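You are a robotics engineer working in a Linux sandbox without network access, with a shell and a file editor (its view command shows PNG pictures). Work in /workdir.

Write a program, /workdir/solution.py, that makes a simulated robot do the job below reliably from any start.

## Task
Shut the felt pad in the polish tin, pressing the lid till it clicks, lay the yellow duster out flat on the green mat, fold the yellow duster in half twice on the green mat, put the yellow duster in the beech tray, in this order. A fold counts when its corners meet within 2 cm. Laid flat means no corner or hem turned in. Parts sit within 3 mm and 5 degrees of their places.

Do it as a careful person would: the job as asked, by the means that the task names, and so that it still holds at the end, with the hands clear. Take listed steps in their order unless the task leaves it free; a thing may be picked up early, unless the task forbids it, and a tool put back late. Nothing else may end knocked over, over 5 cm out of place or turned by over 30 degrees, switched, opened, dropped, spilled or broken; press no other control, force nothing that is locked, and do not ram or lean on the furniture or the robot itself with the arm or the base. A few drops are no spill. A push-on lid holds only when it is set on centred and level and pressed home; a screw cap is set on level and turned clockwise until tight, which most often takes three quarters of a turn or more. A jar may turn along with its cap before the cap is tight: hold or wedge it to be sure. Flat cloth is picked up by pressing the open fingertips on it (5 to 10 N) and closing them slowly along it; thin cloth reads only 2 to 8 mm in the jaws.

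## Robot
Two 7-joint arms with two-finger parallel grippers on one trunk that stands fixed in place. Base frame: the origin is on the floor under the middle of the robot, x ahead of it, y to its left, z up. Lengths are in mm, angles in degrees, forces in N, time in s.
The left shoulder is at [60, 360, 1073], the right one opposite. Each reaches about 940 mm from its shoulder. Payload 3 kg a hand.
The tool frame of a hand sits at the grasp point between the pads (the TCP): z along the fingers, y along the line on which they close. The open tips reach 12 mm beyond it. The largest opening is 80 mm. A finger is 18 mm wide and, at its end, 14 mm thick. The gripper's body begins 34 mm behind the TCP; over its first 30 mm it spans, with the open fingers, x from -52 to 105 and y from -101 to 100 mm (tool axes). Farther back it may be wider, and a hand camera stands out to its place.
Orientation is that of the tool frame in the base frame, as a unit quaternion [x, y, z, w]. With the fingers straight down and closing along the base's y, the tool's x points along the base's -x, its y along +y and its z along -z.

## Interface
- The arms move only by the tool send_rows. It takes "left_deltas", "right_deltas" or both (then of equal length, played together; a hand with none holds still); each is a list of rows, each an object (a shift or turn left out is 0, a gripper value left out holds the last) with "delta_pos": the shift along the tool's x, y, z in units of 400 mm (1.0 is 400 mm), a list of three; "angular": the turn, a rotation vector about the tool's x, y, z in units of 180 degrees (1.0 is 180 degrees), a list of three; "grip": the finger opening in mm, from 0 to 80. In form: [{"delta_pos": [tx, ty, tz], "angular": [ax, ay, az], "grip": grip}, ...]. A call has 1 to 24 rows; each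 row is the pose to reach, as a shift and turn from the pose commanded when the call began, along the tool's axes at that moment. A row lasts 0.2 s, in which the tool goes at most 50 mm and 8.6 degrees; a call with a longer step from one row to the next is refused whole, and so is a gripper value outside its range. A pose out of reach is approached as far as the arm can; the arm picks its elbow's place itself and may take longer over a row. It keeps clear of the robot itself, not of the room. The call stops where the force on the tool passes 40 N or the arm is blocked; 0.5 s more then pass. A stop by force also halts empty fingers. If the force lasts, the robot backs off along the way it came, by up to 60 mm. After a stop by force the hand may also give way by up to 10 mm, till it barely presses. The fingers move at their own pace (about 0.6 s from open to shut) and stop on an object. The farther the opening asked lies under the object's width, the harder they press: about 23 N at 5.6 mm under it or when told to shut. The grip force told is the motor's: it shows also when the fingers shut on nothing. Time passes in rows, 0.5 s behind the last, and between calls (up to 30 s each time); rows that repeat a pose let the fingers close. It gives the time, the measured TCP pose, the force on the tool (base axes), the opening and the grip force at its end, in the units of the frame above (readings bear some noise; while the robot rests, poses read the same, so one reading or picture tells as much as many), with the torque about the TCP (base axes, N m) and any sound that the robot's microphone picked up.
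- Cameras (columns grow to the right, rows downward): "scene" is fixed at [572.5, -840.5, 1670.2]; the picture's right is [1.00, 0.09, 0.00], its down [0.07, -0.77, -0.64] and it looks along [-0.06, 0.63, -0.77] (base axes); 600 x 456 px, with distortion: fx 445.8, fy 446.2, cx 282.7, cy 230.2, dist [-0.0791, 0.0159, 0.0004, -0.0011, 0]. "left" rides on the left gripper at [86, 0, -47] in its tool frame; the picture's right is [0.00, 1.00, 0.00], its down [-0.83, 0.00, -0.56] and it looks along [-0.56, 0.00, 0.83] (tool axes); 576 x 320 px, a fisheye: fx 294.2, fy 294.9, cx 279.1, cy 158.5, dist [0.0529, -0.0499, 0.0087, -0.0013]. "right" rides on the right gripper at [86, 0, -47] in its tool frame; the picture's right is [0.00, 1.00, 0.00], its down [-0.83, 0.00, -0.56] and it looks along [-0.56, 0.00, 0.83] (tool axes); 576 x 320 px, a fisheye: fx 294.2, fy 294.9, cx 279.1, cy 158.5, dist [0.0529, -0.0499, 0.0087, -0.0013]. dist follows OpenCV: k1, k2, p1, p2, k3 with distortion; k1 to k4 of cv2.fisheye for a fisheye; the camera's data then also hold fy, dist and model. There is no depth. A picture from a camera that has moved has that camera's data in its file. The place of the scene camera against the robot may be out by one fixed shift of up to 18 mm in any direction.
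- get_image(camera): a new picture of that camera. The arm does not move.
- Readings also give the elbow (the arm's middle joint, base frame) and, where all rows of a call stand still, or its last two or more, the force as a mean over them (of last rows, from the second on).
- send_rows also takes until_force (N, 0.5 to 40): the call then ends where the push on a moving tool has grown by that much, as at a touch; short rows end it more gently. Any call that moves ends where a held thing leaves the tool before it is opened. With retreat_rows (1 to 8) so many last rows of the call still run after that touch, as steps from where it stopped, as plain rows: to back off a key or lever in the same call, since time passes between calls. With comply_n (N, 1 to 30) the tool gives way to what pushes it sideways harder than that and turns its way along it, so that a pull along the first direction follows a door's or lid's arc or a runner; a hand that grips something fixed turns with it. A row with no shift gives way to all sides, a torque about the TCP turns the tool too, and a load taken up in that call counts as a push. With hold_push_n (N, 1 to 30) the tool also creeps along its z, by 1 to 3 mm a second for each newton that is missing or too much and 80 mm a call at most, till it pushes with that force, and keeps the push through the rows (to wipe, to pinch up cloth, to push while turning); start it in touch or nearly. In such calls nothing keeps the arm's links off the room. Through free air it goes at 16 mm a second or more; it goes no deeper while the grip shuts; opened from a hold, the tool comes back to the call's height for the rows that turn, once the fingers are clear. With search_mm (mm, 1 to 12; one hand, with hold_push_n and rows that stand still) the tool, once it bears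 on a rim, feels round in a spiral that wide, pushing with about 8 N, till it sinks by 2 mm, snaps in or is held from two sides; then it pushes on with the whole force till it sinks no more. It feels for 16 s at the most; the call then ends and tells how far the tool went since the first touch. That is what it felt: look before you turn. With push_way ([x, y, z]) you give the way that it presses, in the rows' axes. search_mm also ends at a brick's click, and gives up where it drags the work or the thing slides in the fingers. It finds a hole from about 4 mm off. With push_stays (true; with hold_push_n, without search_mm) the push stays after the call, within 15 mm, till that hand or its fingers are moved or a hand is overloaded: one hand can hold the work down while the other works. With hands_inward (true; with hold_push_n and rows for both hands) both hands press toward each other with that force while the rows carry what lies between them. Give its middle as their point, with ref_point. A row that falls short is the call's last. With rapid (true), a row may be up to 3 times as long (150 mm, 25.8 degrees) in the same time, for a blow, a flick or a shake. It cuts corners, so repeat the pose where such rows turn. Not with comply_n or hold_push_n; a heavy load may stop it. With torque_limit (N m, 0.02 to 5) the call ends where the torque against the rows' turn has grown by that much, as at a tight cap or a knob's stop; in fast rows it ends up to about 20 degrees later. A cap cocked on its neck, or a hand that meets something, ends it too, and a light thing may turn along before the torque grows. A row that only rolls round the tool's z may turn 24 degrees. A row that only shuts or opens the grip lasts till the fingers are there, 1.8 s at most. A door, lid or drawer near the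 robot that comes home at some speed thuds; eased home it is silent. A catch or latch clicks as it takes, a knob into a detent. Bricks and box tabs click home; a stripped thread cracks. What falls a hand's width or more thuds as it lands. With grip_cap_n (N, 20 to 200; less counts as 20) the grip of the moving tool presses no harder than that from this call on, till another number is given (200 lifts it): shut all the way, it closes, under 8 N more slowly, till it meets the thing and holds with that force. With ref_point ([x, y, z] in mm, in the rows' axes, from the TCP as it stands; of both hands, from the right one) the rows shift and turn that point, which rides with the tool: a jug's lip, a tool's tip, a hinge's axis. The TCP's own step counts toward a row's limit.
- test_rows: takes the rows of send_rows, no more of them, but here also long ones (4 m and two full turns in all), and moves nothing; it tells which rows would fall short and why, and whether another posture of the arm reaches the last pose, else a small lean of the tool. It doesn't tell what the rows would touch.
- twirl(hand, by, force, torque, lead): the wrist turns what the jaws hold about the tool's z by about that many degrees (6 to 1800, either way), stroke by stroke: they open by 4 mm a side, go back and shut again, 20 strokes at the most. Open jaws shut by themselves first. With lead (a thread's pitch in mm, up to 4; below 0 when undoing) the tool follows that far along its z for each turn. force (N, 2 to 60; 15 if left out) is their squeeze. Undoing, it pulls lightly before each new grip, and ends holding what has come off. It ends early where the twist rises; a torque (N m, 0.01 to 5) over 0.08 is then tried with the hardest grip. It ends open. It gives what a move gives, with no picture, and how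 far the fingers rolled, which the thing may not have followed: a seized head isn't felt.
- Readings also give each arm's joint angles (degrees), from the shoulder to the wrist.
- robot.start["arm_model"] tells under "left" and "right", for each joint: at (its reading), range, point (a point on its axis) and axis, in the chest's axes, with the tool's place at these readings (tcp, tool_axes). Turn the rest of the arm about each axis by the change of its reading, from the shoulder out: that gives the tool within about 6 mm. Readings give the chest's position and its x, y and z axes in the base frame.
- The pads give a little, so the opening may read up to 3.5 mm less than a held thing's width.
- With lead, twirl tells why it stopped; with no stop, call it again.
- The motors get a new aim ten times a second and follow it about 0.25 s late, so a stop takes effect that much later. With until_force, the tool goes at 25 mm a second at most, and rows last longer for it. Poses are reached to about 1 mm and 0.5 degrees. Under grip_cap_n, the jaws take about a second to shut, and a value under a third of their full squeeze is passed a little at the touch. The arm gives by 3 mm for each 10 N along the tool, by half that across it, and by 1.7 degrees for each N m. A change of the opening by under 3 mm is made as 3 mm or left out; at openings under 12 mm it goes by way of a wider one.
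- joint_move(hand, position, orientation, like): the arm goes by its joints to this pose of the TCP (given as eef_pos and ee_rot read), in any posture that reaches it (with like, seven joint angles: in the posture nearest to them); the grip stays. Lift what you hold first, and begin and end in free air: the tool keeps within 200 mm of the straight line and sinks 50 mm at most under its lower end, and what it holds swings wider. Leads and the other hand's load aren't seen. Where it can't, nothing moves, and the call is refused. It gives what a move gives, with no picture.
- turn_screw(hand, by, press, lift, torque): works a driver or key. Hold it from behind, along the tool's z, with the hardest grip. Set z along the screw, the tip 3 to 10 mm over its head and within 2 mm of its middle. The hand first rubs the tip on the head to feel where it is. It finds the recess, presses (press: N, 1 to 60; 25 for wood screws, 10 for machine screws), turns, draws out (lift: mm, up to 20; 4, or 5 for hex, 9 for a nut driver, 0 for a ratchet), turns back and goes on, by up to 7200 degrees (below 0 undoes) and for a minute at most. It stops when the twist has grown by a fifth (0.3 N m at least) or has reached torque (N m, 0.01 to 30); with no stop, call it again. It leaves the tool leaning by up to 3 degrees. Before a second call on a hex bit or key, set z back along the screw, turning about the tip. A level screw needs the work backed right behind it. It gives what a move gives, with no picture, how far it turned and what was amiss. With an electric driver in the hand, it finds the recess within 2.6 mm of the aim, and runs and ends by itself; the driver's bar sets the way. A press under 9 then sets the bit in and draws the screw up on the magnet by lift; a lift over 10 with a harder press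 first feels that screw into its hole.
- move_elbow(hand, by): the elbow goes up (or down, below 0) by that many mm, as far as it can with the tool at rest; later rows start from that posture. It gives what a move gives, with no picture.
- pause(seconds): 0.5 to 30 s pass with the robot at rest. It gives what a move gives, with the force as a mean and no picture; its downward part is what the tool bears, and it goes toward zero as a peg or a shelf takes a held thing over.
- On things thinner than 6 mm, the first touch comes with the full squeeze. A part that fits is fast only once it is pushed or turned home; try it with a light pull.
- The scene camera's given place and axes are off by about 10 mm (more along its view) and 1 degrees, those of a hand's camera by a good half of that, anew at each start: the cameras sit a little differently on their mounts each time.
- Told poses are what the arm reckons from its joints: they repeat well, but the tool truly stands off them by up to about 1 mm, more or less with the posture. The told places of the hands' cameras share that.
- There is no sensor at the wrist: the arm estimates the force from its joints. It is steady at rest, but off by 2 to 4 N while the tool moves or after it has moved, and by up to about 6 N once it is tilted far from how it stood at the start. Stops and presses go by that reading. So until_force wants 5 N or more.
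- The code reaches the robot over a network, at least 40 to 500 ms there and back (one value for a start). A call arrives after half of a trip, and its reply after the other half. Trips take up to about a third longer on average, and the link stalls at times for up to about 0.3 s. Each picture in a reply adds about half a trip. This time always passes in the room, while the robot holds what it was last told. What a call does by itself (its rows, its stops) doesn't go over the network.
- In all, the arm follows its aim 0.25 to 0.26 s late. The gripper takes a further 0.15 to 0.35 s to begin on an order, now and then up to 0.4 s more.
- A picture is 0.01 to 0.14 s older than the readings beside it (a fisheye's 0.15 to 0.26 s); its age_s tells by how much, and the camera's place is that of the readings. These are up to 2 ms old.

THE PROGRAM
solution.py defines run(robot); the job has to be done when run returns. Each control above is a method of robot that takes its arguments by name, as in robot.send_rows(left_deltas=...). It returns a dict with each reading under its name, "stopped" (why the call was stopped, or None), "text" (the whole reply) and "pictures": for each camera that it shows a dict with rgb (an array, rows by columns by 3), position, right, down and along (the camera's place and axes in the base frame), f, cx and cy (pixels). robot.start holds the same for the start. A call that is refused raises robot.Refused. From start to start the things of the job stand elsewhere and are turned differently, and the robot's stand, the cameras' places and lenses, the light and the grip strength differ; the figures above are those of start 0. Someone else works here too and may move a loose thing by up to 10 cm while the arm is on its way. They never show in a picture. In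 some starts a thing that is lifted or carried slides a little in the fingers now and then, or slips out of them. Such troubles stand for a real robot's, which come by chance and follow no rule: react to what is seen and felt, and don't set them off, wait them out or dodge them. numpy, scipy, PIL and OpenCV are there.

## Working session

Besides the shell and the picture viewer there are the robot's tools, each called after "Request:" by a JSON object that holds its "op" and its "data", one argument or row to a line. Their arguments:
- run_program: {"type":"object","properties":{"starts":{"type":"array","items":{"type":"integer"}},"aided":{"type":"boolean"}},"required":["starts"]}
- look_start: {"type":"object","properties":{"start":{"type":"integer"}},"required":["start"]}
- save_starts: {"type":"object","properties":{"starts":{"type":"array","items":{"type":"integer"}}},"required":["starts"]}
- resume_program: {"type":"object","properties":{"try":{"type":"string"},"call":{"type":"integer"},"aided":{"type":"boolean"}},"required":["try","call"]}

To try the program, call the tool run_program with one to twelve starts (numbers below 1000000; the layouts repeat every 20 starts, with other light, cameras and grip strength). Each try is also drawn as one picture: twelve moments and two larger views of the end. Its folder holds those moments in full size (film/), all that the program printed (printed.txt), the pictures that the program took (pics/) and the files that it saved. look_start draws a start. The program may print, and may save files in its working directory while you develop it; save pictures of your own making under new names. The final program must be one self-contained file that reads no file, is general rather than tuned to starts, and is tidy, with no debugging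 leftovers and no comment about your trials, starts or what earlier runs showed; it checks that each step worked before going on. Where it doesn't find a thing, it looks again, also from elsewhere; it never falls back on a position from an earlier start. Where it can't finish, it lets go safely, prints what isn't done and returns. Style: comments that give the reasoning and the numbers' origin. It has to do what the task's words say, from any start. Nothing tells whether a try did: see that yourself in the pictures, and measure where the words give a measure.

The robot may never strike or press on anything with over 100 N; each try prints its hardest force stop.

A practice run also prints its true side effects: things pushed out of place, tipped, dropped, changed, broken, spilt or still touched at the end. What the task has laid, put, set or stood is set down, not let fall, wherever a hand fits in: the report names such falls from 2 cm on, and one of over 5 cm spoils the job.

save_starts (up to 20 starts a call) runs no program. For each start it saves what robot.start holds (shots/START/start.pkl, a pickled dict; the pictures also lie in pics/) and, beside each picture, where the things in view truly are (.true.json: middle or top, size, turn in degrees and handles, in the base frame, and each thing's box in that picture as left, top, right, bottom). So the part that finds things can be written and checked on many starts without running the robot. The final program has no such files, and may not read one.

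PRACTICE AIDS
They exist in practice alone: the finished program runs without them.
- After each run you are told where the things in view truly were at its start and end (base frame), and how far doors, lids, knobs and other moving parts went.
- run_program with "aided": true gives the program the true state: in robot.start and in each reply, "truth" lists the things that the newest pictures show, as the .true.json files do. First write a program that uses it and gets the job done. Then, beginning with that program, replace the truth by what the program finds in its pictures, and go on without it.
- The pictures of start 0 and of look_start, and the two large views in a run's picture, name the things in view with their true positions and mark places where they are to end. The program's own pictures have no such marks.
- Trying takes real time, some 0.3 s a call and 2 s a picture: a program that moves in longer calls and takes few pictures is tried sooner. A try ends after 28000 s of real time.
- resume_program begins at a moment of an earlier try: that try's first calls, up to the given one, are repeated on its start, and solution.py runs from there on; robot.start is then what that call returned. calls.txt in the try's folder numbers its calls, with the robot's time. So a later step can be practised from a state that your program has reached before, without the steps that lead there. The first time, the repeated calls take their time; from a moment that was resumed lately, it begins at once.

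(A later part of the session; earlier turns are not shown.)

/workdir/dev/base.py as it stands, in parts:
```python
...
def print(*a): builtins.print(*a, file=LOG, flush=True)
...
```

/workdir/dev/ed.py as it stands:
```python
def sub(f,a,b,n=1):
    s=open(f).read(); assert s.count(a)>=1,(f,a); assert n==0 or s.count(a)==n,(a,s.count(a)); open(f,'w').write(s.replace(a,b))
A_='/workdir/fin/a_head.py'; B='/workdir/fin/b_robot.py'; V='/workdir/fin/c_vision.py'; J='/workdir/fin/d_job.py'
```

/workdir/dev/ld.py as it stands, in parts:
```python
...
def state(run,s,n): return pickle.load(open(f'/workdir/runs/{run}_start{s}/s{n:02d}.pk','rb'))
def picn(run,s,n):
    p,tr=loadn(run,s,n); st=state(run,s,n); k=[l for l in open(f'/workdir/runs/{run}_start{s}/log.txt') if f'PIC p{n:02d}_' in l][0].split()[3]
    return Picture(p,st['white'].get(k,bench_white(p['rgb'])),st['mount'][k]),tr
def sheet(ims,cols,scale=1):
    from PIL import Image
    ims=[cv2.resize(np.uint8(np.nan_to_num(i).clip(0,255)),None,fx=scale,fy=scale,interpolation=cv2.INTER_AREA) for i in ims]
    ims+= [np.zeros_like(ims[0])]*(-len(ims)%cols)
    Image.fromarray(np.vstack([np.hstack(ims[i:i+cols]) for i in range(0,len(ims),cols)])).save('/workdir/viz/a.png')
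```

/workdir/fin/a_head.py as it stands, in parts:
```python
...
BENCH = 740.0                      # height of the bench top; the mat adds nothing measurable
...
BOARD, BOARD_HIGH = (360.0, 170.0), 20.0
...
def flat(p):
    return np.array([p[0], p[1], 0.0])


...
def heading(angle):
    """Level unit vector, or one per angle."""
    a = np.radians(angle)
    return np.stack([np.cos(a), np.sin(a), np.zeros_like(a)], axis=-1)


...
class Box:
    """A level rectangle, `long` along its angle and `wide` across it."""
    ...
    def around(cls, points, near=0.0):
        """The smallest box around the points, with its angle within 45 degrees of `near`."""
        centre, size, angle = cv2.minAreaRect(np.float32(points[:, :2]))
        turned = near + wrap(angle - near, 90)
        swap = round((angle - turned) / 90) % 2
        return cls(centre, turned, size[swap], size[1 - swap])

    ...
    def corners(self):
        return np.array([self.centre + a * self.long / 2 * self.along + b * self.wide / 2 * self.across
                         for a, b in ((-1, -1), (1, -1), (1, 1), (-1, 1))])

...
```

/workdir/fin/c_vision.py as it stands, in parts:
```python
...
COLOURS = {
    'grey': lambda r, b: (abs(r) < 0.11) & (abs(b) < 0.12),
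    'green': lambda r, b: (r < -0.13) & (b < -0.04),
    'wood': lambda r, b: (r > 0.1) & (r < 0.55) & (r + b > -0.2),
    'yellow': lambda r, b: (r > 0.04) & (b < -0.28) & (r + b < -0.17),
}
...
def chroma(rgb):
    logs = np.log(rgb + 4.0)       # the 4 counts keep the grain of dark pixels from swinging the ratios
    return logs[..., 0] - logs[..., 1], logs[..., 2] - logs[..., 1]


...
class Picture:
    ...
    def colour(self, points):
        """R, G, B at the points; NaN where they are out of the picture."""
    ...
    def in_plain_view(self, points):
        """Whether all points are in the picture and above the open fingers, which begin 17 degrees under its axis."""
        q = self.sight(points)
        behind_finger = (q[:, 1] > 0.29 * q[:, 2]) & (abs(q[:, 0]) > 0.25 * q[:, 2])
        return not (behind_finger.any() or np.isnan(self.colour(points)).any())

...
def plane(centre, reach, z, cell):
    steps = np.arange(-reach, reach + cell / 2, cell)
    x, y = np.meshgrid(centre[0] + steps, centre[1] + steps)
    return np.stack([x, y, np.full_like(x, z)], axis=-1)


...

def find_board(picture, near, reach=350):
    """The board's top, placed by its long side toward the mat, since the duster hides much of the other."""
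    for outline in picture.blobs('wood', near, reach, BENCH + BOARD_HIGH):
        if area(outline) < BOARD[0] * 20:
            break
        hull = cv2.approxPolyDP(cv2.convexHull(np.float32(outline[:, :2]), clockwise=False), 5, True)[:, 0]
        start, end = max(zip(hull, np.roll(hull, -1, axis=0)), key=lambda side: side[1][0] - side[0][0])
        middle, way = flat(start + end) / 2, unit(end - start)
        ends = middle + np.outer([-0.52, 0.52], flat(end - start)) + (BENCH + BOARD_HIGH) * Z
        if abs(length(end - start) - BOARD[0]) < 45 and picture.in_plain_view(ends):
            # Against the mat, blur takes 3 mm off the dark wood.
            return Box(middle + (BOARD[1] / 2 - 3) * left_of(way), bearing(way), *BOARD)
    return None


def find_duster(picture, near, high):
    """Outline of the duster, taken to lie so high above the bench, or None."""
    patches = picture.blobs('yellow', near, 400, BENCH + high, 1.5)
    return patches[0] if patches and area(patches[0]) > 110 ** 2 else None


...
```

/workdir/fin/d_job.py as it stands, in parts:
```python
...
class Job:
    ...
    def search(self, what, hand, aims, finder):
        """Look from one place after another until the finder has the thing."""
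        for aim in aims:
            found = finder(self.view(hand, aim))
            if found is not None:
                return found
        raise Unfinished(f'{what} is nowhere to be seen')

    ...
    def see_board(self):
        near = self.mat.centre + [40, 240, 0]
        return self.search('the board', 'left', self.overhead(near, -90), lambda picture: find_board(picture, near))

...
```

View /workdir/viz/a.png

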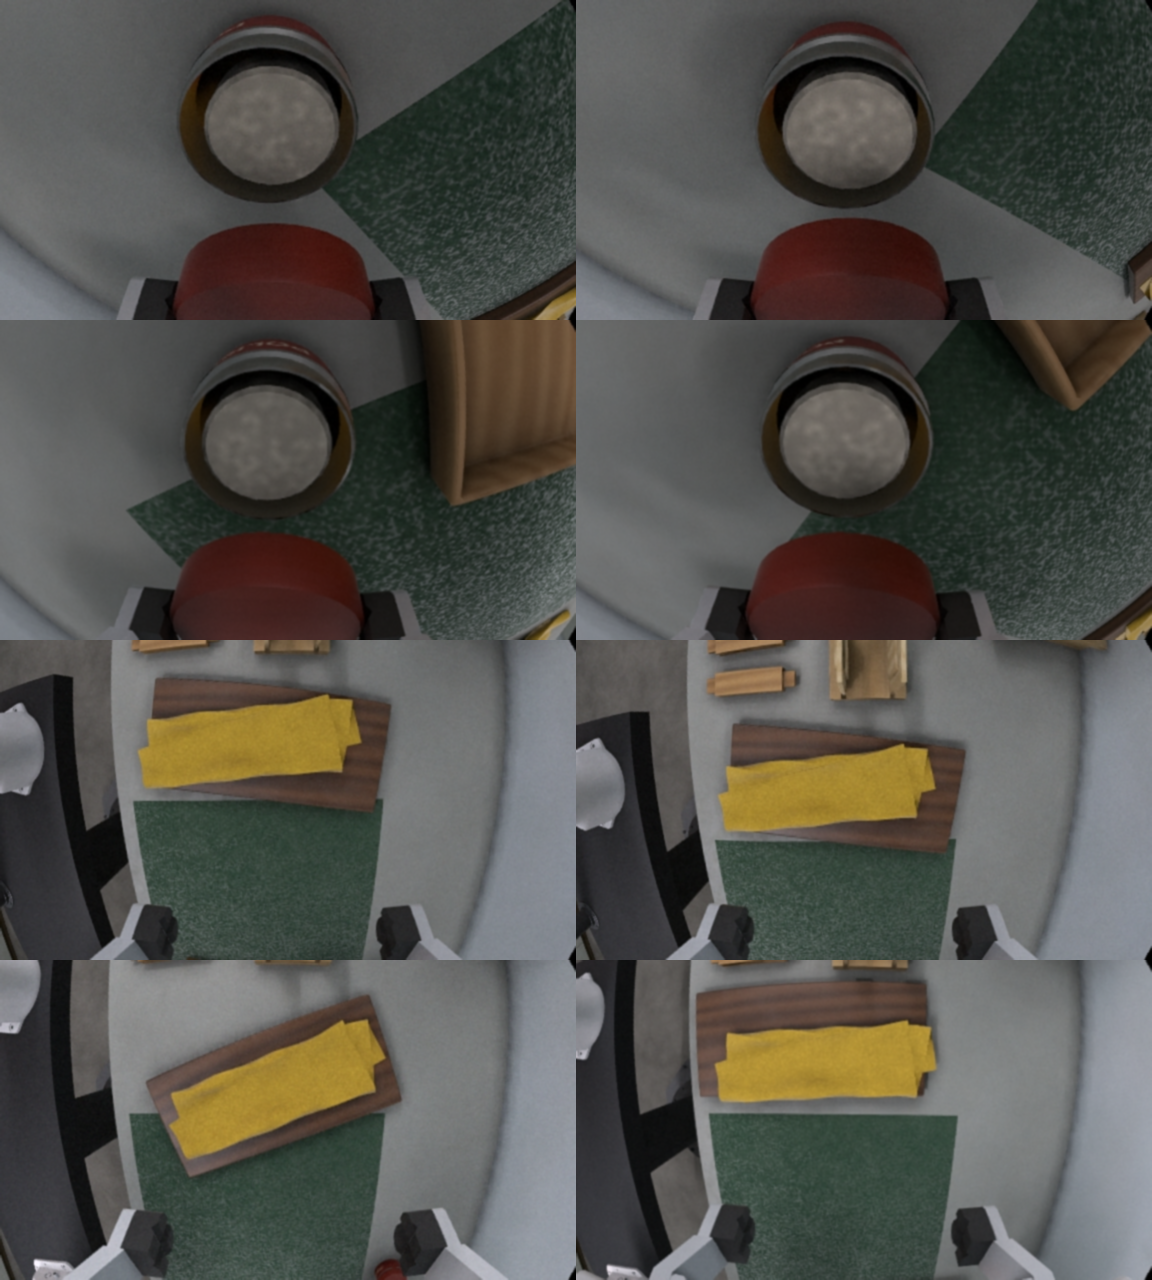

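```bash
cd /workdir; python - <<'E'
exec(open('/workdir/dev/ed.py').read())
s=open(V).read(); i=s.index("def find_board"); j=s.index("def find_duster")
s=s[:i]+'''def find_board(picture, near):
    """The rectangle that covers most wood and least bench or mat. What the duster hides counts for nothing."""
    def best(centre, reach, cell, angles):
        fits = []
        for angle in angles:
            grid = plane(np.zeros(3), reach, 0, cell) @ [heading(angle), heading(angle + 90), Z] + centre + (BENCH + BOARD_HIGH) * Z
            r, b = chroma(picture.colour(grid))
            wood, bare = COLOURS['wood'](r, b), COLOURS['grey'](r, b) | COLOURS['green'](r, b)
            size = int(BOARD[0] / cell), int(BOARD[1] / cell)
            wood, bare = (cv2.blur(np.float32(mask), size, borderType=cv2.BORDER_CONSTANT) for mask in (wood, bare))
            peak = np.unravel_index(np.argmax(wood - bare), wood.shape)
            fits.append((wood[peak], bare[peak], Box(grid[peak], angle, *BOARD)))
        return max(fits, key=lambda fit: fit[0] - fit[1])

    board = best(near, 400, 170 / 35, range(-40, 41, 4))[2]
    wood, bare, board = best(board.centre, 205, 170 / 85, board.angle + np.arange(-4, 4.1, 0.5))
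    return board if wood > 0.3 and bare < 0.07 and picture.in_plain_view(board.corners() + (BENCH + BOARD_HIGH) * Z) else None


'''+s[j:]
open(V,'w').write(s)
E
cat > dev/t6.py <<'E'
exec(open('/workdir/dev/ld.py').read())
import re,os
for d in sorted(glob.glob('/workdir/runs/03[6-9]_start*')):
    run,s=re.search(r'(\d+)_start(\d+)',d).groups(); out=[]
    for f in sorted(glob.glob(d+'/p*see_board.pkl')):
        n=int(os.path.basename(f)[1:3]); pic,tr=picn(run,s,n); t=tr.get('polished walnut board'); t0=time.time()
        b=find_board(pic,flat(state(run,s,n)['mat'][1]['centre'])+[40,240,0])
        out.append('NONE' if b is None else f"{(b.centre-flat(t['centre']))[:2]}{b.angle-t['yaw']-90:.1f}")
    print(run,s,*out,f'{time.time()-t0:.2f}' if out else '')
E
python dev/t6.py
cat > /tmp/v1.py <<'E'
exec(open('/workdir/dev/ld.py').read())
ims=[]
for s,n in ((15,41),(15,42),(15,43),(17,41),(17,42),(17,43)):
    pic,tr=picn('036',s,n); c=flat(tr['yellow duster']['centre']); g=plane(c,190,BENCH+4,0.95); im=np.nan_to_num(pic.colour(g)).clip(0,255).astype(np.uint8).copy()
    o=find_duster(pic,c,4); P=lambda q:(int((q[0]-c[0]+190)/.95),int((q[1]-c[1]+190)/.95)); e=state('036',s,n)['edge']
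    for q in o: cv2.circle(im,P(q),0,(0,0,255))
    for q in tr['yellow duster']['own_corners']: cv2.circle(im,P(q),3,(255,0,0))
    cv2.line(im,P((e,-400)),P((e,400)),(255,255,255)); ims.append(im); b=Box.around(o); print(e,b.centre,b.angle,b.long,b.wide)
sheet(ims,3)
E
python /tmp/v1.py
```

```text
036 0 [2.7 2. ]-0.5 [2.6 2.8]-0.5 [2.7 2. ]-0.5 0.09
036 1 
036 12 [0.2 3.9]-0.5 [0. 2.]-1.0 [1.8 0.6]0.5 0.09
036 13 [ 1.4 -1.3]0.5 [ 1.4 -1.3]0.5 0.08
036 15 [2.1 2.5]-0.5 [2.1 2.5]-0.5 [2.1 2.5]-0.5 0.11
036 16 
036 17 [-0.1  4.4]-1.0 [-0.1  4.4]-1.0 [0.4 2.5]0.0 0.09
036 18 [0.9 1.8]-1.0 [-0.8 -0.5]0.0 [ 0.1 -0.5]0.0 0.09
036 2 [0.5 0.1]0.0 [0.5 0.1]0.0 [0.5 0.1]0.0 0.08
036 3 [0.8 1.3]0.0 [0.8 1.3]0.0 0.08
036 8 [-2.7 -1.1]-1.0 NONE [-0.7 -1.4]0.0 [-2.7 -1.1]-0.5 [-0.9 -3.4]-0.5 0.08
036 9 [-0.3 -0.2]0.0 [-0.3 -0.2]0.0 [-1.5 -0. ]0.0 0.08
248.68714448885808 [398.7 -55.1   0. ] -1.40863037109375 309.64410400390625 163.90538024902344
248.68714448885808 [385.  -56.5   0. ] 0.0 312.0 162.0
248.68714448885808 [386.5 -55.8   0. ] 0.0 312.0 163.5
347.493179338147 [402.9  31.8   0. ] 0.6820603609085083 169.86297607421875 168.20236206054688
347.493179338147 [406.   31.5   0. ] 0.6585432291030884 169.9197998046875 169.5060272216797
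347.493179338147 [ 525.5 -234.     0. ] 0.8184555768966675 172.67523193359375 163.9761199951172
```

View /workdir/viz/a.png

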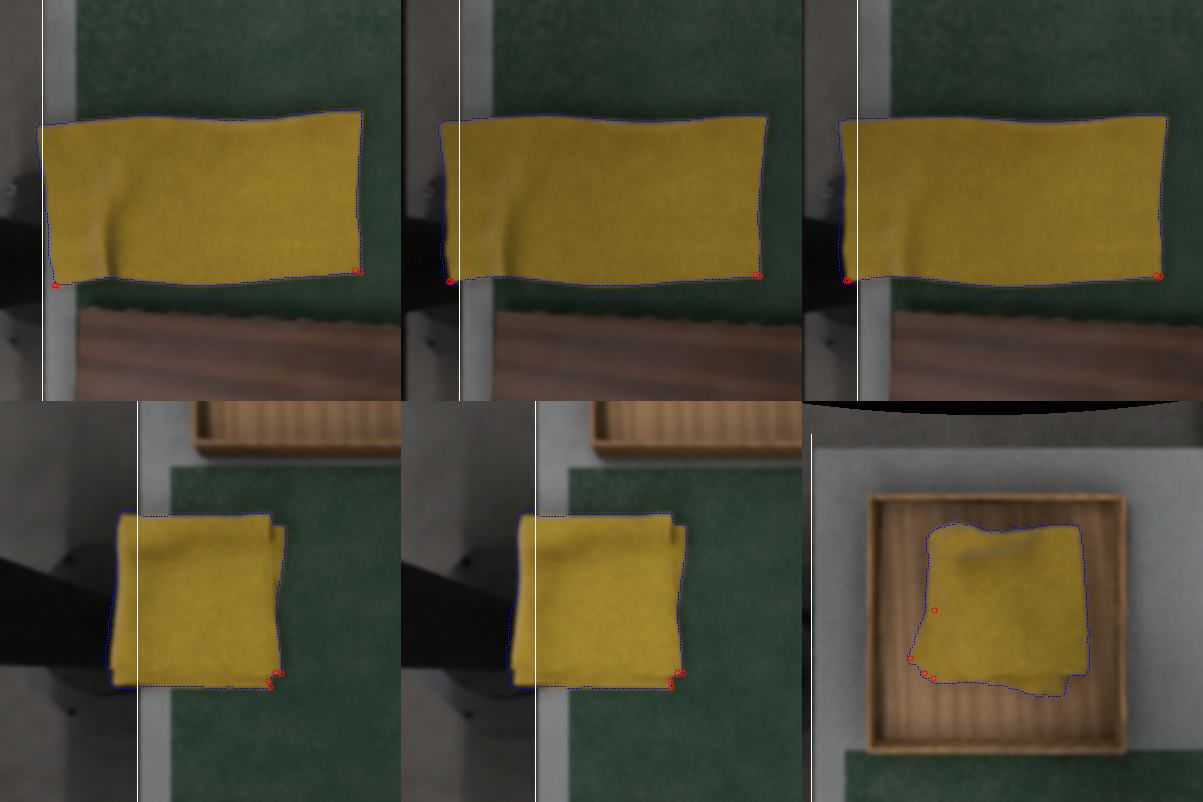

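```bash
cd /workdir && ls . fin dev && wc -l fin/* && cat fin/a_head.py fin/b_robot.py
```

```text
.:
__pycache__
dev
fin
pics
runs
shots
solution.py
start0
viz

dev:
base.py
cam.py
col.py
drawlay.py
e1.py
e10.py
e11.py
e12.py
e13.py
e14.py
e15.py
e16.py
e17.py
e2.py
e3.py
e4.py
e5.py
e6.py
e7.py
e8.py
e9.py
ed.py
ik.py
layouts.py
ld.py
lib1.py
lib2.py
lib3.py
lib4.py
lib5.py
mk.sh
mont.py
mp.py
rep.py
shim.py
t1.py
t2.py
t3.py
t4.py
t5.py
t6.py
tv.py
v.py
var.py
x1.py
x2.py
x3.py
x4.py
zs.py

fin:
a_head.py
b_robot.py
c_vision.py
d_job.py
  106 fin/a_head.py
  136 fin/b_robot.py
  297 fin/c_vision.py
  672 fin/d_job.py
 1211 total
"""Shut the felt pad in the polish tin; lay the duster flat on the mat, fold it twice, put it in the tray.

Everything is located with the two hand cameras, which are first calibrated against the mat's edges.
Lengths are in mm and angles in degrees, in the base frame. The bench and the mat are square to the
robot, with the mat's tray side to the right (-y) and its board side to the left (+y).
"""
from typing import NamedTuple

import cv2
import numpy as np
from scipy.ndimage import gaussian_filter1d
from scipy.optimize import least_squares
from scipy.spatial.transform import Rotation

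# Sizes of the things, as measured on them. Places are never assumed.
BENCH = 740.0                      # height of the bench top; the mat adds nothing measurable
MAT = 420.0, 400.0                 # along x and along y
TRAY_SIDE, TRAY_HIGH, TRAY_WALL, TRAY_FLOOR = 236.0, 26.0, 7.0, 6.0
BOARD, BOARD_HIGH = (360.0, 170.0), 20.0
TIN_RADIUS, TIN_HIGH, TIN_MOUTH, TIN_RED = 28.0, 40.2, 24.8, 26.5   # mouth: inner radius; red: height of the paint
LID_RADIUS, LID_HIGH, SHUT_HIGH = 28.7, 14.5, 44.5                  # shut: height of the tin with its lid home
PAD_RADIUS, PAD_HIGH = 20.0, 15.2
CLOTH = 304.0                      # side of the duster when it lies flat

TIP, FINGER = 12.0, 14.0           # the tips reach this far beyond the TCP and are this thick
HANDS = ('left', 'right')
SIDE = {'left': 1, 'right': -1}
X, Y, Z = np.eye(3)


class Unfinished(Exception):
    """A step could not be completed."""


class OutOfReach(Unfinished):
    """An arm could not follow its line."""


# ---------------------------------------------------------------- geometry

def flat(p):
    return np.array([p[0], p[1], 0.0])


def length(v):
    return float(np.linalg.norm(v))


def unit(v):
    return flat(v) / length(flat(v))


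def heading(angle):
    """Level unit vector, or one per angle."""
    a = np.radians(angle)
    return np.stack([np.cos(a), np.sin(a), np.zeros_like(a)], axis=-1)


def bearing(v):
    return float(np.degrees(np.arctan2(v[1], v[0])))


def left_of(v):
    return np.array([-v[1], v[0], 0.0])


def wrap(angle, period):
    return (angle + period / 2) % period - period / 2


class Box:
    """A level rectangle, `long` along its angle and `wide` across it."""

    def __init__(self, centre, angle, long, wide):
        self.centre, self.angle, self.long, self.wide = flat(centre), float(angle), float(long), float(wide)
        self.along, self.across = heading(self.angle), heading(self.angle + 90)

    @classmethod
    def around(cls, points, near=0.0):
        """The smallest box around the points, with its angle within 45 degrees of `near`."""
        centre, size, angle = cv2.minAreaRect(np.float32(points[:, :2]))
        turned = near + wrap(angle - near, 90)
        swap = round((angle - turned) / 90) % 2
        return cls(centre, turned, size[swap], size[1 - swap])

    def toward(self, other, share):
        return Box(self.centre + (other.centre - self.centre) * share, self.angle + (other.angle - self.angle) * share,
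                   self.long, self.wide)

    def corners(self):
        return np.array([self.centre + a * self.long / 2 * self.along + b * self.wide / 2 * self.across
                         for a, b in ((-1, -1), (1, -1), (1, 1), (-1, 1))])

    def gap(self, point):
        """Distance of a point from the box, negative inside it."""
        return -cv2.pointPolygonTest(np.float32(self.corners()[:, :2]), (float(point[0]), float(point[1])), True)

    def rim(self, count=60):
        """Points along the four sides, with their outward normals."""
        corners = self.corners()
        share = np.linspace(0.03, 0.97, count)[:, None]
        sides = list(zip(corners, np.roll(corners, -1, axis=0)))
        return (np.vstack([p + (q - p) * share for p, q in sides]),
                np.vstack([np.tile(-left_of(unit(q - p)), (count, 1)) for p, q in sides]))


# ---------------------------------------------------------------- the arms

DOWN = Rotation.from_quat([0, 1, 0, 0])
# Joint angles with the elbow swung outward. From there a hand rolls near the trunk without straightening its wrist.
ELBOW_OUT = [-50, 45, 95, 145, -50, 60, -10]


class Aim(NamedTuple):
    """A pose of a hand, and the opening to have there (None keeps it).

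    At yaw 0 the camera is on the robot's side of the fingers. A positive pitch swings the fingers
    toward the camera's side; roll swings them along the line on which they close."""
    at: np.ndarray
    yaw: float
    roll: float = 0.0
    pitch: float = 0.0
    grip: float = None

    def turn(self):
        return Rotation.from_euler('ZXY', self[1:4], degrees=True) * DOWN

    def shifted(self, by):
        return self._replace(at=self.at + by)

    def toward(self, other, share):
        return Aim(*(a + (b - a) * share for a, b in zip(self[:4], other[:4])), other.grip)


def shoulder(hand):
    return np.array([60.0, 360.0 * SIDE[hand], 1073.0])


def spare_reach(hand, aim):
    """How far the arm is from being stretched out. The wrist lies 207 behind the TCP and 88 toward the
    shoulder, and gets 712 from the shoulder."""
    along = aim.turn().apply(Z)
    out = aim.at - shoulder(hand)
    out -= along * (out @ along)
    return 712 - length(aim.at - 207 * along - 88 * out / length(out) - shoulder(hand))


class Arms:
    """Moves in the base frame. Every call starts from the measured pose, so no error is carried along."""

    def __init__(self, robot):
        self.robot, self.state = robot, robot.start

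    def pose(self, hand):
        at = np.array(self.state[hand + '_eef_pos'], float)
        yaw, roll, pitch = (Rotation.from_quat(self.state[hand + '_ee_rot']) * DOWN.inv()).as_euler('ZXY', degrees=True)
        middle = bearing(at - shoulder(hand)) - 45 * SIDE[hand]      # the middle of the last joint's range
        return Aim(at, middle + wrap(yaw - middle, 360), roll, pitch)

    def opening(self, hand):
        return self.state[hand + '_opening']

    def play(self, rows, **options):
        """One call; each row maps hands to aims. Returns whether it ended at a touch that was asked for."""
        for hand in rows[0]:
            start = self.pose(hand)
            back = start.turn().inv()
            options[hand + '_deltas'] = [
                {'delta_pos': list(back.apply(aim.at - start.at) / 400),
                 'angular': list((back * aim.turn()).as_rotvec() / np.pi),
                 **({} if aim.grip is None else {'grip': float(aim.grip)})} for aim in (row[hand] for row in rows)]
        self.state = self.robot.send_rows(**options)
        stopped = self.state['stopped']
        if stopped and 'as was asked' not in stopped:
            raise Unfinished(f'a move was stopped ({stopped})')
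        return bool(stopped)

    def rows(self, stages, step, turn):
        """Straight lines through the stages, in rows of at most `step` mm and `turn` degrees."""
        rows, last = [], {hand: self.pose(hand) for hand in stages[0]}
        for stage in stages:
            count = int(np.ceil(max(max(length(aim.at - last[hand].at) / step,
                                        length(np.subtract(aim[1:4], last[hand][1:4])) / turn, 1)
                                    for hand, aim in stage.items())))
            rows += [{hand: last[hand].toward(aim, (i + 1) / count) for hand, aim in stage.items()} for i in range(count)]
            last = stage
        return rows

    def miss(self, stage):
        return max(length(aim.at - self.pose(hand).at) for hand, aim in stage.items())

    def move(self, *stages, step=40.0, turn=7.5, within=3.0):
        """Through free air, to within so many mm of the last stage."""
        rows = self.rows(stages, step, turn)
        while rows:
            # An arm that lags or fell short at the end of a call first catches up with its line.
            rows = self.rows(rows[:1], 45.0, 8.0) + rows[1:]
            self.play(rows[:24])
            rows = rows[24:]
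        for _ in range(2):
            if self.miss(stages[-1]) > within:
                self.play(self.rows(stages[-1:], 20.0, 4.0)[:24])
        if self.miss(stages[-1]) > within + 6:
            raise OutOfReach('a place is out of reach')

    def swing(self, hand, aim):
        """By the joints, into a known posture. The hand may sink by 50 mm on the way, so both ends must be high."""
        self.state = self.robot.joint_move(hand=hand, position=list(aim.at), orientation=list(aim.turn().as_quat()), like=ELBOW_OUT)
        if self.state['stopped']:
            raise Unfinished(f"a move was stopped ({self.state['stopped']})")

    def fly(self, hand, aim, within):
        """To a high place: first up, then in a straight line or, if the wrist gets stuck on that, by the joints."""
        self.rise(hand, min(aim.at[2], BENCH + 140))
        try:
            self.move({hand: aim}, within=within)
        except OutOfReach:
            self.rise(hand, BENCH + 200)
            self.swing(hand, aim._replace(at=flat(aim.at) + max(aim.at[2], BENCH + 220) * Z))
            self.move({hand: aim}, within=within)

    def rise(self, hand, z):
        pose = self.pose(hand)
        if pose.at[2] < z - 5:
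            self.move({hand: pose.shifted((z - pose.at[2]) * Z)}, within=20)

    def feel(self, stage, force=7):
        """Slowly toward the stage; returns whether something was touched on the way."""
        return self.play(self.rows([stage], 4.0, 4.0), until_force=force)

    def grip(self, hands, opening, cap=40):
        self.state = self.robot.send_rows(**{hand + '_deltas': [{'grip': opening}] for hand in hands}, grip_cap_n=cap)

    def lift(self, hands, by):
        self.move({hand: self.pose(hand).shifted(by * Z) for hand in hands})

    def shot(self, hand):
        """The fisheyes' pictures are a quarter of a second old, so the arm first comes to rest."""
        self.state = self.robot.pause(seconds=0.5)
        return self.robot.get_image(camera=hand)['pictures'][hand]
```

```bash
cd /workdir && cat fin/c_vision.py
```

```text
# ---------------------------------------------------------------- pictures

# Colours are told apart by r = log(R/G) and b = log(B/G), taken relative to the grey bench, which
# neither exposure nor shadow changes much. Typical (r, b): mat (-0.3, -0.2), tray (0.3, -0.3),
# board (0.2, -0.1), duster (0.2, -0.65), inside of the tin (0.35, -0.75), lid and tin (0.8, -0.1).
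COLOURS = {
    'grey': lambda r, b: (abs(r) < 0.11) & (abs(b) < 0.12),
    'green': lambda r, b: (r < -0.13) & (b < -0.04),
    'wood': lambda r, b: (r > 0.1) & (r < 0.55) & (r + b > -0.2),
    'yellow': lambda r, b: (r > 0.04) & (b < -0.28) & (r + b < -0.17),
}
# Edges are located in plain sums of R, G and B, in which blur moves an edge to neither side.
LIGHT, REDNESS, WARMTH, DARK_RED = np.ones(3) / 3, np.array([1, -1, 0.0]), np.array([1, 0, -1.0]), np.array([-1, 0, 0.0])


def chroma(rgb):
    logs = np.log(rgb + 4.0)       # the 4 counts keep the grain of dark pixels from swinging the ratios
    return logs[..., 0] - logs[..., 1], logs[..., 2] - logs[..., 1]


def bench_white(rgb):
    """Gains that make the bench grey: it is the commonest bright, nearly neutral colour in a wide view."""
    smooth = cv2.GaussianBlur(np.float32(rgb), (0, 0), 2)
    r, b = chroma(smooth)
    mode = np.zeros(2)
    for radius in (0.22, 0.16, 0.12, 0.08, 0.06):
        weight = (np.hypot(r - mode[0], b - mode[1]) < radius) * smooth[..., 1] ** 2 + 1e-9
        mode = np.array([np.average(r, weights=weight), np.average(b, weights=weight)])
    return np.float32([np.exp(-mode[0]), 1, np.exp(-mode[1])])


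class Picture:
    """A picture from a hand's fisheye camera, read at points of the base frame."""

    def __init__(self, shot, white, mount):
        self.shot = shot
        self.rgb = cv2.GaussianBlur(np.float32(shot['rgb']), (0, 0), 0.8) * white
        self.remount(mount)

    def remount(self, mount):
        """mount: how the camera truly sits against its told place, as a shift and a turn in its own axes."""
        told = np.array([self.shot['right'], self.shot['down'], self.shot['along']], float)
        self.origin = np.array(self.shot['position'], float) + mount[:3] @ told
        self.axes = Rotation.from_rotvec(mount[3:], degrees=True).as_matrix() @ told

    def sight(self, points):
        """The points in the camera's own axes."""
        return (points - self.origin) @ self.axes.T

    def colour(self, points):
        """R, G, B at the points; NaN where they are out of the picture."""
        shot, q = self.shot, self.sight(points)
        off = np.hypot(q[..., 0], q[..., 1]) + 1e-9
        angle = np.arctan2(off, q[..., 2])
        scale = angle * (1 + sum(k * angle ** (2 * i + 2) for i, k in enumerate(shot['dist']))) / off
        column = np.where(angle < 1.15, shot['f'] * scale * q[..., 0] + shot['cx'], -9)   # the lens model's range
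        row = shot['fy'] * scale * q[..., 1] + shot['cy']
        shape = (-1, column.shape[-1])
        values = cv2.remap(self.rgb, np.float32(column).reshape(shape), np.float32(row).reshape(shape),
                           cv2.INTER_LINEAR, borderMode=cv2.BORDER_CONSTANT, borderValue=(np.nan,) * 3)
        return values.reshape(q.shape)

    def in_plain_view(self, points):
        """Whether all points are in the picture and above the open fingers, which begin 17 degrees under its axis."""
        q = self.sight(points)
        behind_finger = (q[:, 1] > 0.29 * q[:, 2]) & (abs(q[:, 0]) > 0.25 * q[:, 2])
        return not (behind_finger.any() or np.isnan(self.colour(points)).any())

    def shows(self, name, points):
        return COLOURS[name](*chroma(self.colour(points)))

    def blobs(self, name, centre, reach, z, cell=2.0):
        """Outlines (level points) of the patches of a colour on the plane z around a place, largest first."""
        grid = plane(centre, reach, z, cell)
        mask = cv2.morphologyEx(np.uint8(self.shows(name, grid)), cv2.MORPH_OPEN, np.ones((3, 3), np.uint8))
        contours = cv2.findContours(mask, cv2.RETR_EXTERNAL, cv2.CHAIN_APPROX_NONE)[0]
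        return [grid[c[:, 0, 1], c[:, 0, 0]] * [1, 1, 0] for c in sorted(contours, key=cv2.contourArea, reverse=True)]

    def edges(self, channel, points, normals, reach):
        """Where, along each normal, the channel falls most steeply, and how steeply (0 where unseen)."""
        pixel = np.median(np.linalg.norm(points - self.origin, axis=1)) / self.shot['f']
        steps = np.arange(-reach - 3 * pixel, reach + 3 * pixel, pixel / 3)
        profile = self.colour(points[:, None] + steps[:, None] * normals[:, None]) @ channel
        fall = np.nan_to_num(-gaussian_filter1d(profile, 2.5, axis=1, order=1, mode='nearest')) * 3
        peak = np.argmax(fall[:, 9:-9], axis=1) + 9
        before, top, after = (fall[np.arange(len(points)), peak + k] for k in (-1, 0, 1))
        shift = np.clip((after - before) / (2 * np.maximum(2 * top - before - after, 1e-6)), -1, 1)
        return steps[peak] + shift * pixel / 3, top

    def silhouette(self, points, normals, low, high):
        """An upright wall shows its foot on the side that faces the camera, and its top on the other."""
        facing = np.sum((self.origin - points) * normals, axis=1) > 0
        return points + np.where(facing, low, high)[:, None] * Z


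def plane(centre, reach, z, cell):
    steps = np.arange(-reach, reach + cell / 2, cell)
    x, y = np.meshgrid(centre[0] + steps, centre[1] + steps)
    return np.stack([x, y, np.full_like(x, z)], axis=-1)


def area(outline):
    return cv2.contourArea(np.float32(outline[:, :2]))


def robust_fit(design, offsets, scale):
    """Least squares that gives up on the points that lie well over `scale` off. Also marks those that fit."""
    fit = np.zeros(design.shape[1])
    for widen in (8, 4, 2, 1, 1, 1):
        weight = 1 / (1 + ((offsets - design @ fit) / (scale * widen)) ** 2)
        fit = np.linalg.lstsq(design * weight[:, None], offsets * weight, rcond=1e-3)[0]
    return fit, abs(offsets - design @ fit) < 2 * scale


# ---------------------------------------------------------------- finding the things

def find_mat(pictures, centre, reach):
    """Rough extent of the mat: the bounds of the large green patches. Things on it only cut into its sides."""
    patches = [o for p in pictures for o in p.blobs('green', centre, reach, BENCH, 4.0)[:1] if area(o) > 200 ** 2]
    if not patches:
        return None
    points = np.vstack(patches)
    low, high = np.percentile(points, 2, axis=0), np.percentile(points, 98, axis=0)
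    return Box((low + high) / 2, 0, *MAT)


def calibrate(pictures, mat):
    """Fit both cameras' mounts and the mat's place so that all pictures agree on where the mat's sides are.

    The told camera places are out by some 6 mm and 0.6 degrees, several times what the lid and the hems
    allow. Turning the hand between pictures separates a camera's shift from the mat's; changing its height
    separates shift from tilt. Returns the mounts, the mat and the typical miss in pixels."""
    guess = np.concatenate([np.zeros(12), mat.centre[:2]])
    for reach in (24, 5):
        points, normals = mat.rim()
        seen = []
        for hand, picture in pictures:
            offset, steep = picture.edges(DARK_RED, points + BENCH * Z, normals, reach)
            found = points + BENCH * Z + offset[:, None] * normals
            keep = (steep > 3) & picture.shows('green', found - 7 * normals) & picture.shows('grey', found + 7 * normals)
            seen.append((HANDS.index(hand), picture, picture.sight(found[keep]), normals[keep], points[keep] - mat.centre))

        def misses(trial):
            parts = [0.2 * trial[:12] / np.tile([6, 6, 6, 0.6, 0.6, 0.6], 2)]     # a weak pull to the told places
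            for index, picture, rays, outward, rim in seen:
                picture.remount(trial[6 * index:6 * index + 6])
                rays = rays @ picture.axes
                rays = rays * ((BENCH - picture.origin[2]) / rays[:, 2:])
                miss = np.sum((picture.origin + rays - flat(trial[12:]) - rim) * outward, axis=1)
                parts.append(miss * picture.shot['f'] / np.linalg.norm(rays, axis=1))
            return np.concatenate(parts)

        for scale in (4.0, 0.5):
            guess = least_squares(misses, guess, loss='cauchy', f_scale=scale).x
        left = abs(misses(guess)[12:])
        mat = Box(guess[12:], 0, *MAT)
    return dict(zip(HANDS, guess[:12].reshape(2, 6))), mat, np.median(left) if len(left) > 300 else np.inf


def find_bench_edge(pictures, mat):
    """x of the bench's near edge: the drop in brightness beyond the grey strip in front of the mat."""
    points = mat.centre + BENCH * Z - (mat.long / 2 + 28) * X + np.linspace(-200, 200, 80)[:, None] * Y
    found = []
    for picture in pictures:
        offset, steep = picture.edges(LIGHT, points, np.tile(-X, (len(points), 1)), 18)
        edge = points - offset[:, None] * X
        found += list(edge[(steep > 4) & picture.shows('grey', edge + 7 * X), 0])
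    return float(np.median(found)) if len(found) > 20 else None


def find_tray(picture, near, reach=350):
    for outline in picture.blobs('wood', near, reach, BENCH + TRAY_HIGH / 2):
        box = Box.around(outline)
        if max(abs(box.long - TRAY_SIDE), abs(box.wide - TRAY_SIDE)) > 30:
            continue
        for search in (14, 5):
            box = Box(box.centre, box.angle, TRAY_SIDE, TRAY_SIDE)
            points, normals = box.rim(40)
            offset, steep = picture.edges(WARMTH, picture.silhouette(points, normals, BENCH, BENCH + TRAY_HIGH), normals, search)
            lever = np.cross(points - box.centre, normals)[:, 2] * np.radians(1)
            keep = steep > 2
            fit, good = robust_fit(np.c_[normals[:, :2], lever, np.ones(len(lever))][keep], offset[keep], 1.2)
            box = Box(box.centre + flat(fit), box.angle + fit[2], TRAY_SIDE, TRAY_SIDE)
        if good.sum() > 70:
            return box
    return None


def find_board(picture, near):
    """The rectangle that covers most wood and least bench or mat. What the duster hides counts for nothing."""
    def best(centre, reach, cell, angles):
        fits = []
        for angle in angles:
            grid = plane(np.zeros(3), reach, 0, cell) @ [heading(angle), heading(angle + 90), Z] + centre + (BENCH + BOARD_HIGH) * Z
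            r, b = chroma(picture.colour(grid))
            wood, bare = COLOURS['wood'](r, b), COLOURS['grey'](r, b) | COLOURS['green'](r, b)
            size = int(BOARD[0] / cell), int(BOARD[1] / cell)
            wood, bare = (cv2.blur(np.float32(mask), size, borderType=cv2.BORDER_CONSTANT) for mask in (wood, bare))
            peak = np.unravel_index(np.argmax(wood - bare), wood.shape)
            fits.append((wood[peak], bare[peak], Box(grid[peak], angle, *BOARD)))
        return max(fits, key=lambda fit: fit[0] - fit[1])

    board = best(near, 400, 170 / 35, range(-40, 41, 4))[2]
    wood, bare, board = best(board.centre, 205, 170 / 85, board.angle + np.arange(-4, 4.1, 0.5))
    return board if wood > 0.3 and bare < 0.07 and picture.in_plain_view(board.corners() + (BENCH + BOARD_HIGH) * Z) else None


def find_duster(picture, near, high):
    """Outline of the duster, taken to lie so high above the bench, or None."""
    patches = picture.blobs('yellow', near, 400, BENCH + high, 1.5)
    return patches[0] if patches and area(patches[0]) > 110 ** 2 else None


def corners_of(outline):
    """The points that lie farthest along the box's diagonals: near right, far right, far left, near left."""
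    box = Box.around(outline)
    return np.array([outline[np.argmax(outline @ (a * box.along + b * box.across))]
                     for a, b in ((-1, -1), (1, -1), (1, 1), (-1, 1))])


class Ring(NamedTuple):
    """An outline of a round thing: an upright wall from `foot` to `top` above the bench, across which `channel` falls."""
    radius: float
    foot: float
    top: float
    channel: np.ndarray
    near_only: bool = False        # only the side toward the camera shows it


class Round(NamedTuple):
    """A round thing shows a disc that stands out by `contrast` in a sum of the logs of R, G and B."""
    radius: float
    high: float
    logs: tuple
    contrast: float
    rings: list


TIN_WALL = [Ring(TIN_RADIUS, 0, 0, REDNESS, True), Ring(TIN_RADIUS, TIN_RED, TIN_RED, -REDNESS, True)]
TIN_RINGS = TIN_WALL + [Ring(TIN_MOUTH, TIN_HIGH, TIN_HIGH, WARMTH)]
ROUND = {
    'pad': Round(PAD_RADIUS, PAD_HIGH, (0.5, 0.5, 0), 0.06, [Ring(PAD_RADIUS, PAD_HIGH, PAD_HIGH, LIGHT)]),
    'lid': Round(LID_RADIUS, LID_HIGH, (1, -2, 1), 0.3, [Ring(LID_RADIUS, 0, LID_HIGH, REDNESS)]),
    'empty tin': Round(TIN_MOUTH, TIN_HIGH, (0, 1, -1), 0.2, TIN_RINGS),
    'filled tin': Round(PAD_RADIUS, TIN_HIGH - 2, (0.5, 0.5, 0), 0.06, TIN_RINGS),
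    'shut tin': Round(LID_RADIUS, SHUT_HIGH, (1, -2, 1), 0.3, [Ring(LID_RADIUS, SHUT_HIGH - LID_HIGH, SHUT_HIGH, REDNESS)]),
}


def discs(picture, thing, near, reach):
    """Places where a disc of the thing's size stands out on most sides, the clearest first."""
    grid = plane(near, reach, BENCH + thing.high, 2.0)
    value = cv2.GaussianBlur(np.log(picture.colour(grid) + 4) @ thing.logs, (0, 0), 0.8)

    def around(radius):
        shifts = np.int_(np.round(radius / 2 * heading(np.arange(0.0, 360, 30))[:, :2]))
        return np.array([np.roll(value, shift, (1, 0)) for shift in shifts])

    # The weakest third of the directions is left out: the thing's own wall shows there.
    contrast = np.sort(np.nan_to_num(around(thing.radius - 5) - around(thing.radius + 5)), axis=0)[4:].mean(axis=0) \
        * (np.sort(np.nan_to_num(value - around(thing.radius + 5)), axis=0)[4] > thing.contrast)
    peaks = (contrast > thing.contrast) & (contrast == cv2.dilate(contrast, np.ones((21, 21), np.uint8)))
    return [flat(p) for p in grid[peaks][np.argsort(-contrast[peaks])]]


def fit_rings(picture, centre, rings):
    """Centre of a round thing from its outlines, and the share of their points that agree with it."""
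    normals = heading(np.arange(0.0, 360, 5))
    pixel = length(picture.origin - centre - BENCH * Z) / picture.shot['f']
    for search in (8.0, 4.0, 2.0):
        toward = flat(picture.origin - centre)
        facing = normals @ toward > max(TIN_RADIUS + 8, 0.35 * length(toward))     # from straight above, no wall shows
        design, offsets, total = [], [], 0
        for ring in rings:
            if ring.near_only and not facing.any():
                continue
            chosen = normals[facing] if ring.near_only else normals
            points = picture.silhouette(centre + ring.radius * chosen, chosen, BENCH + ring.foot, BENCH + ring.top)
            offset, steep = picture.edges(ring.channel, points, chosen, search)
            keep = steep > max(1.5, 0.25 * np.percentile(steep, 75))
            design.append(chosen[keep, :2])
            offsets.append(offset[keep])
            total += len(chosen)
        if not total:
            return centre, 0.0
        fit, good = robust_fit(np.vstack(design), np.concatenate(offsets), 0.3 * pixel + search / 5)
        centre = centre + flat(fit)
    return centre, good.sum() / total


def find_round(picture, name, near, reach):
    """Centre of the pad, the lid or the tin, or None. Discs propose places; the outlines decide."""
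    fits = [fit_rings(picture, place, ROUND[name].rings) for place in discs(picture, ROUND[name], near, reach)[:12]]
    centre, share = max(fits, key=lambda fit: fit[1], default=(None, 0))
    return centre if share > 0.7 else None
```

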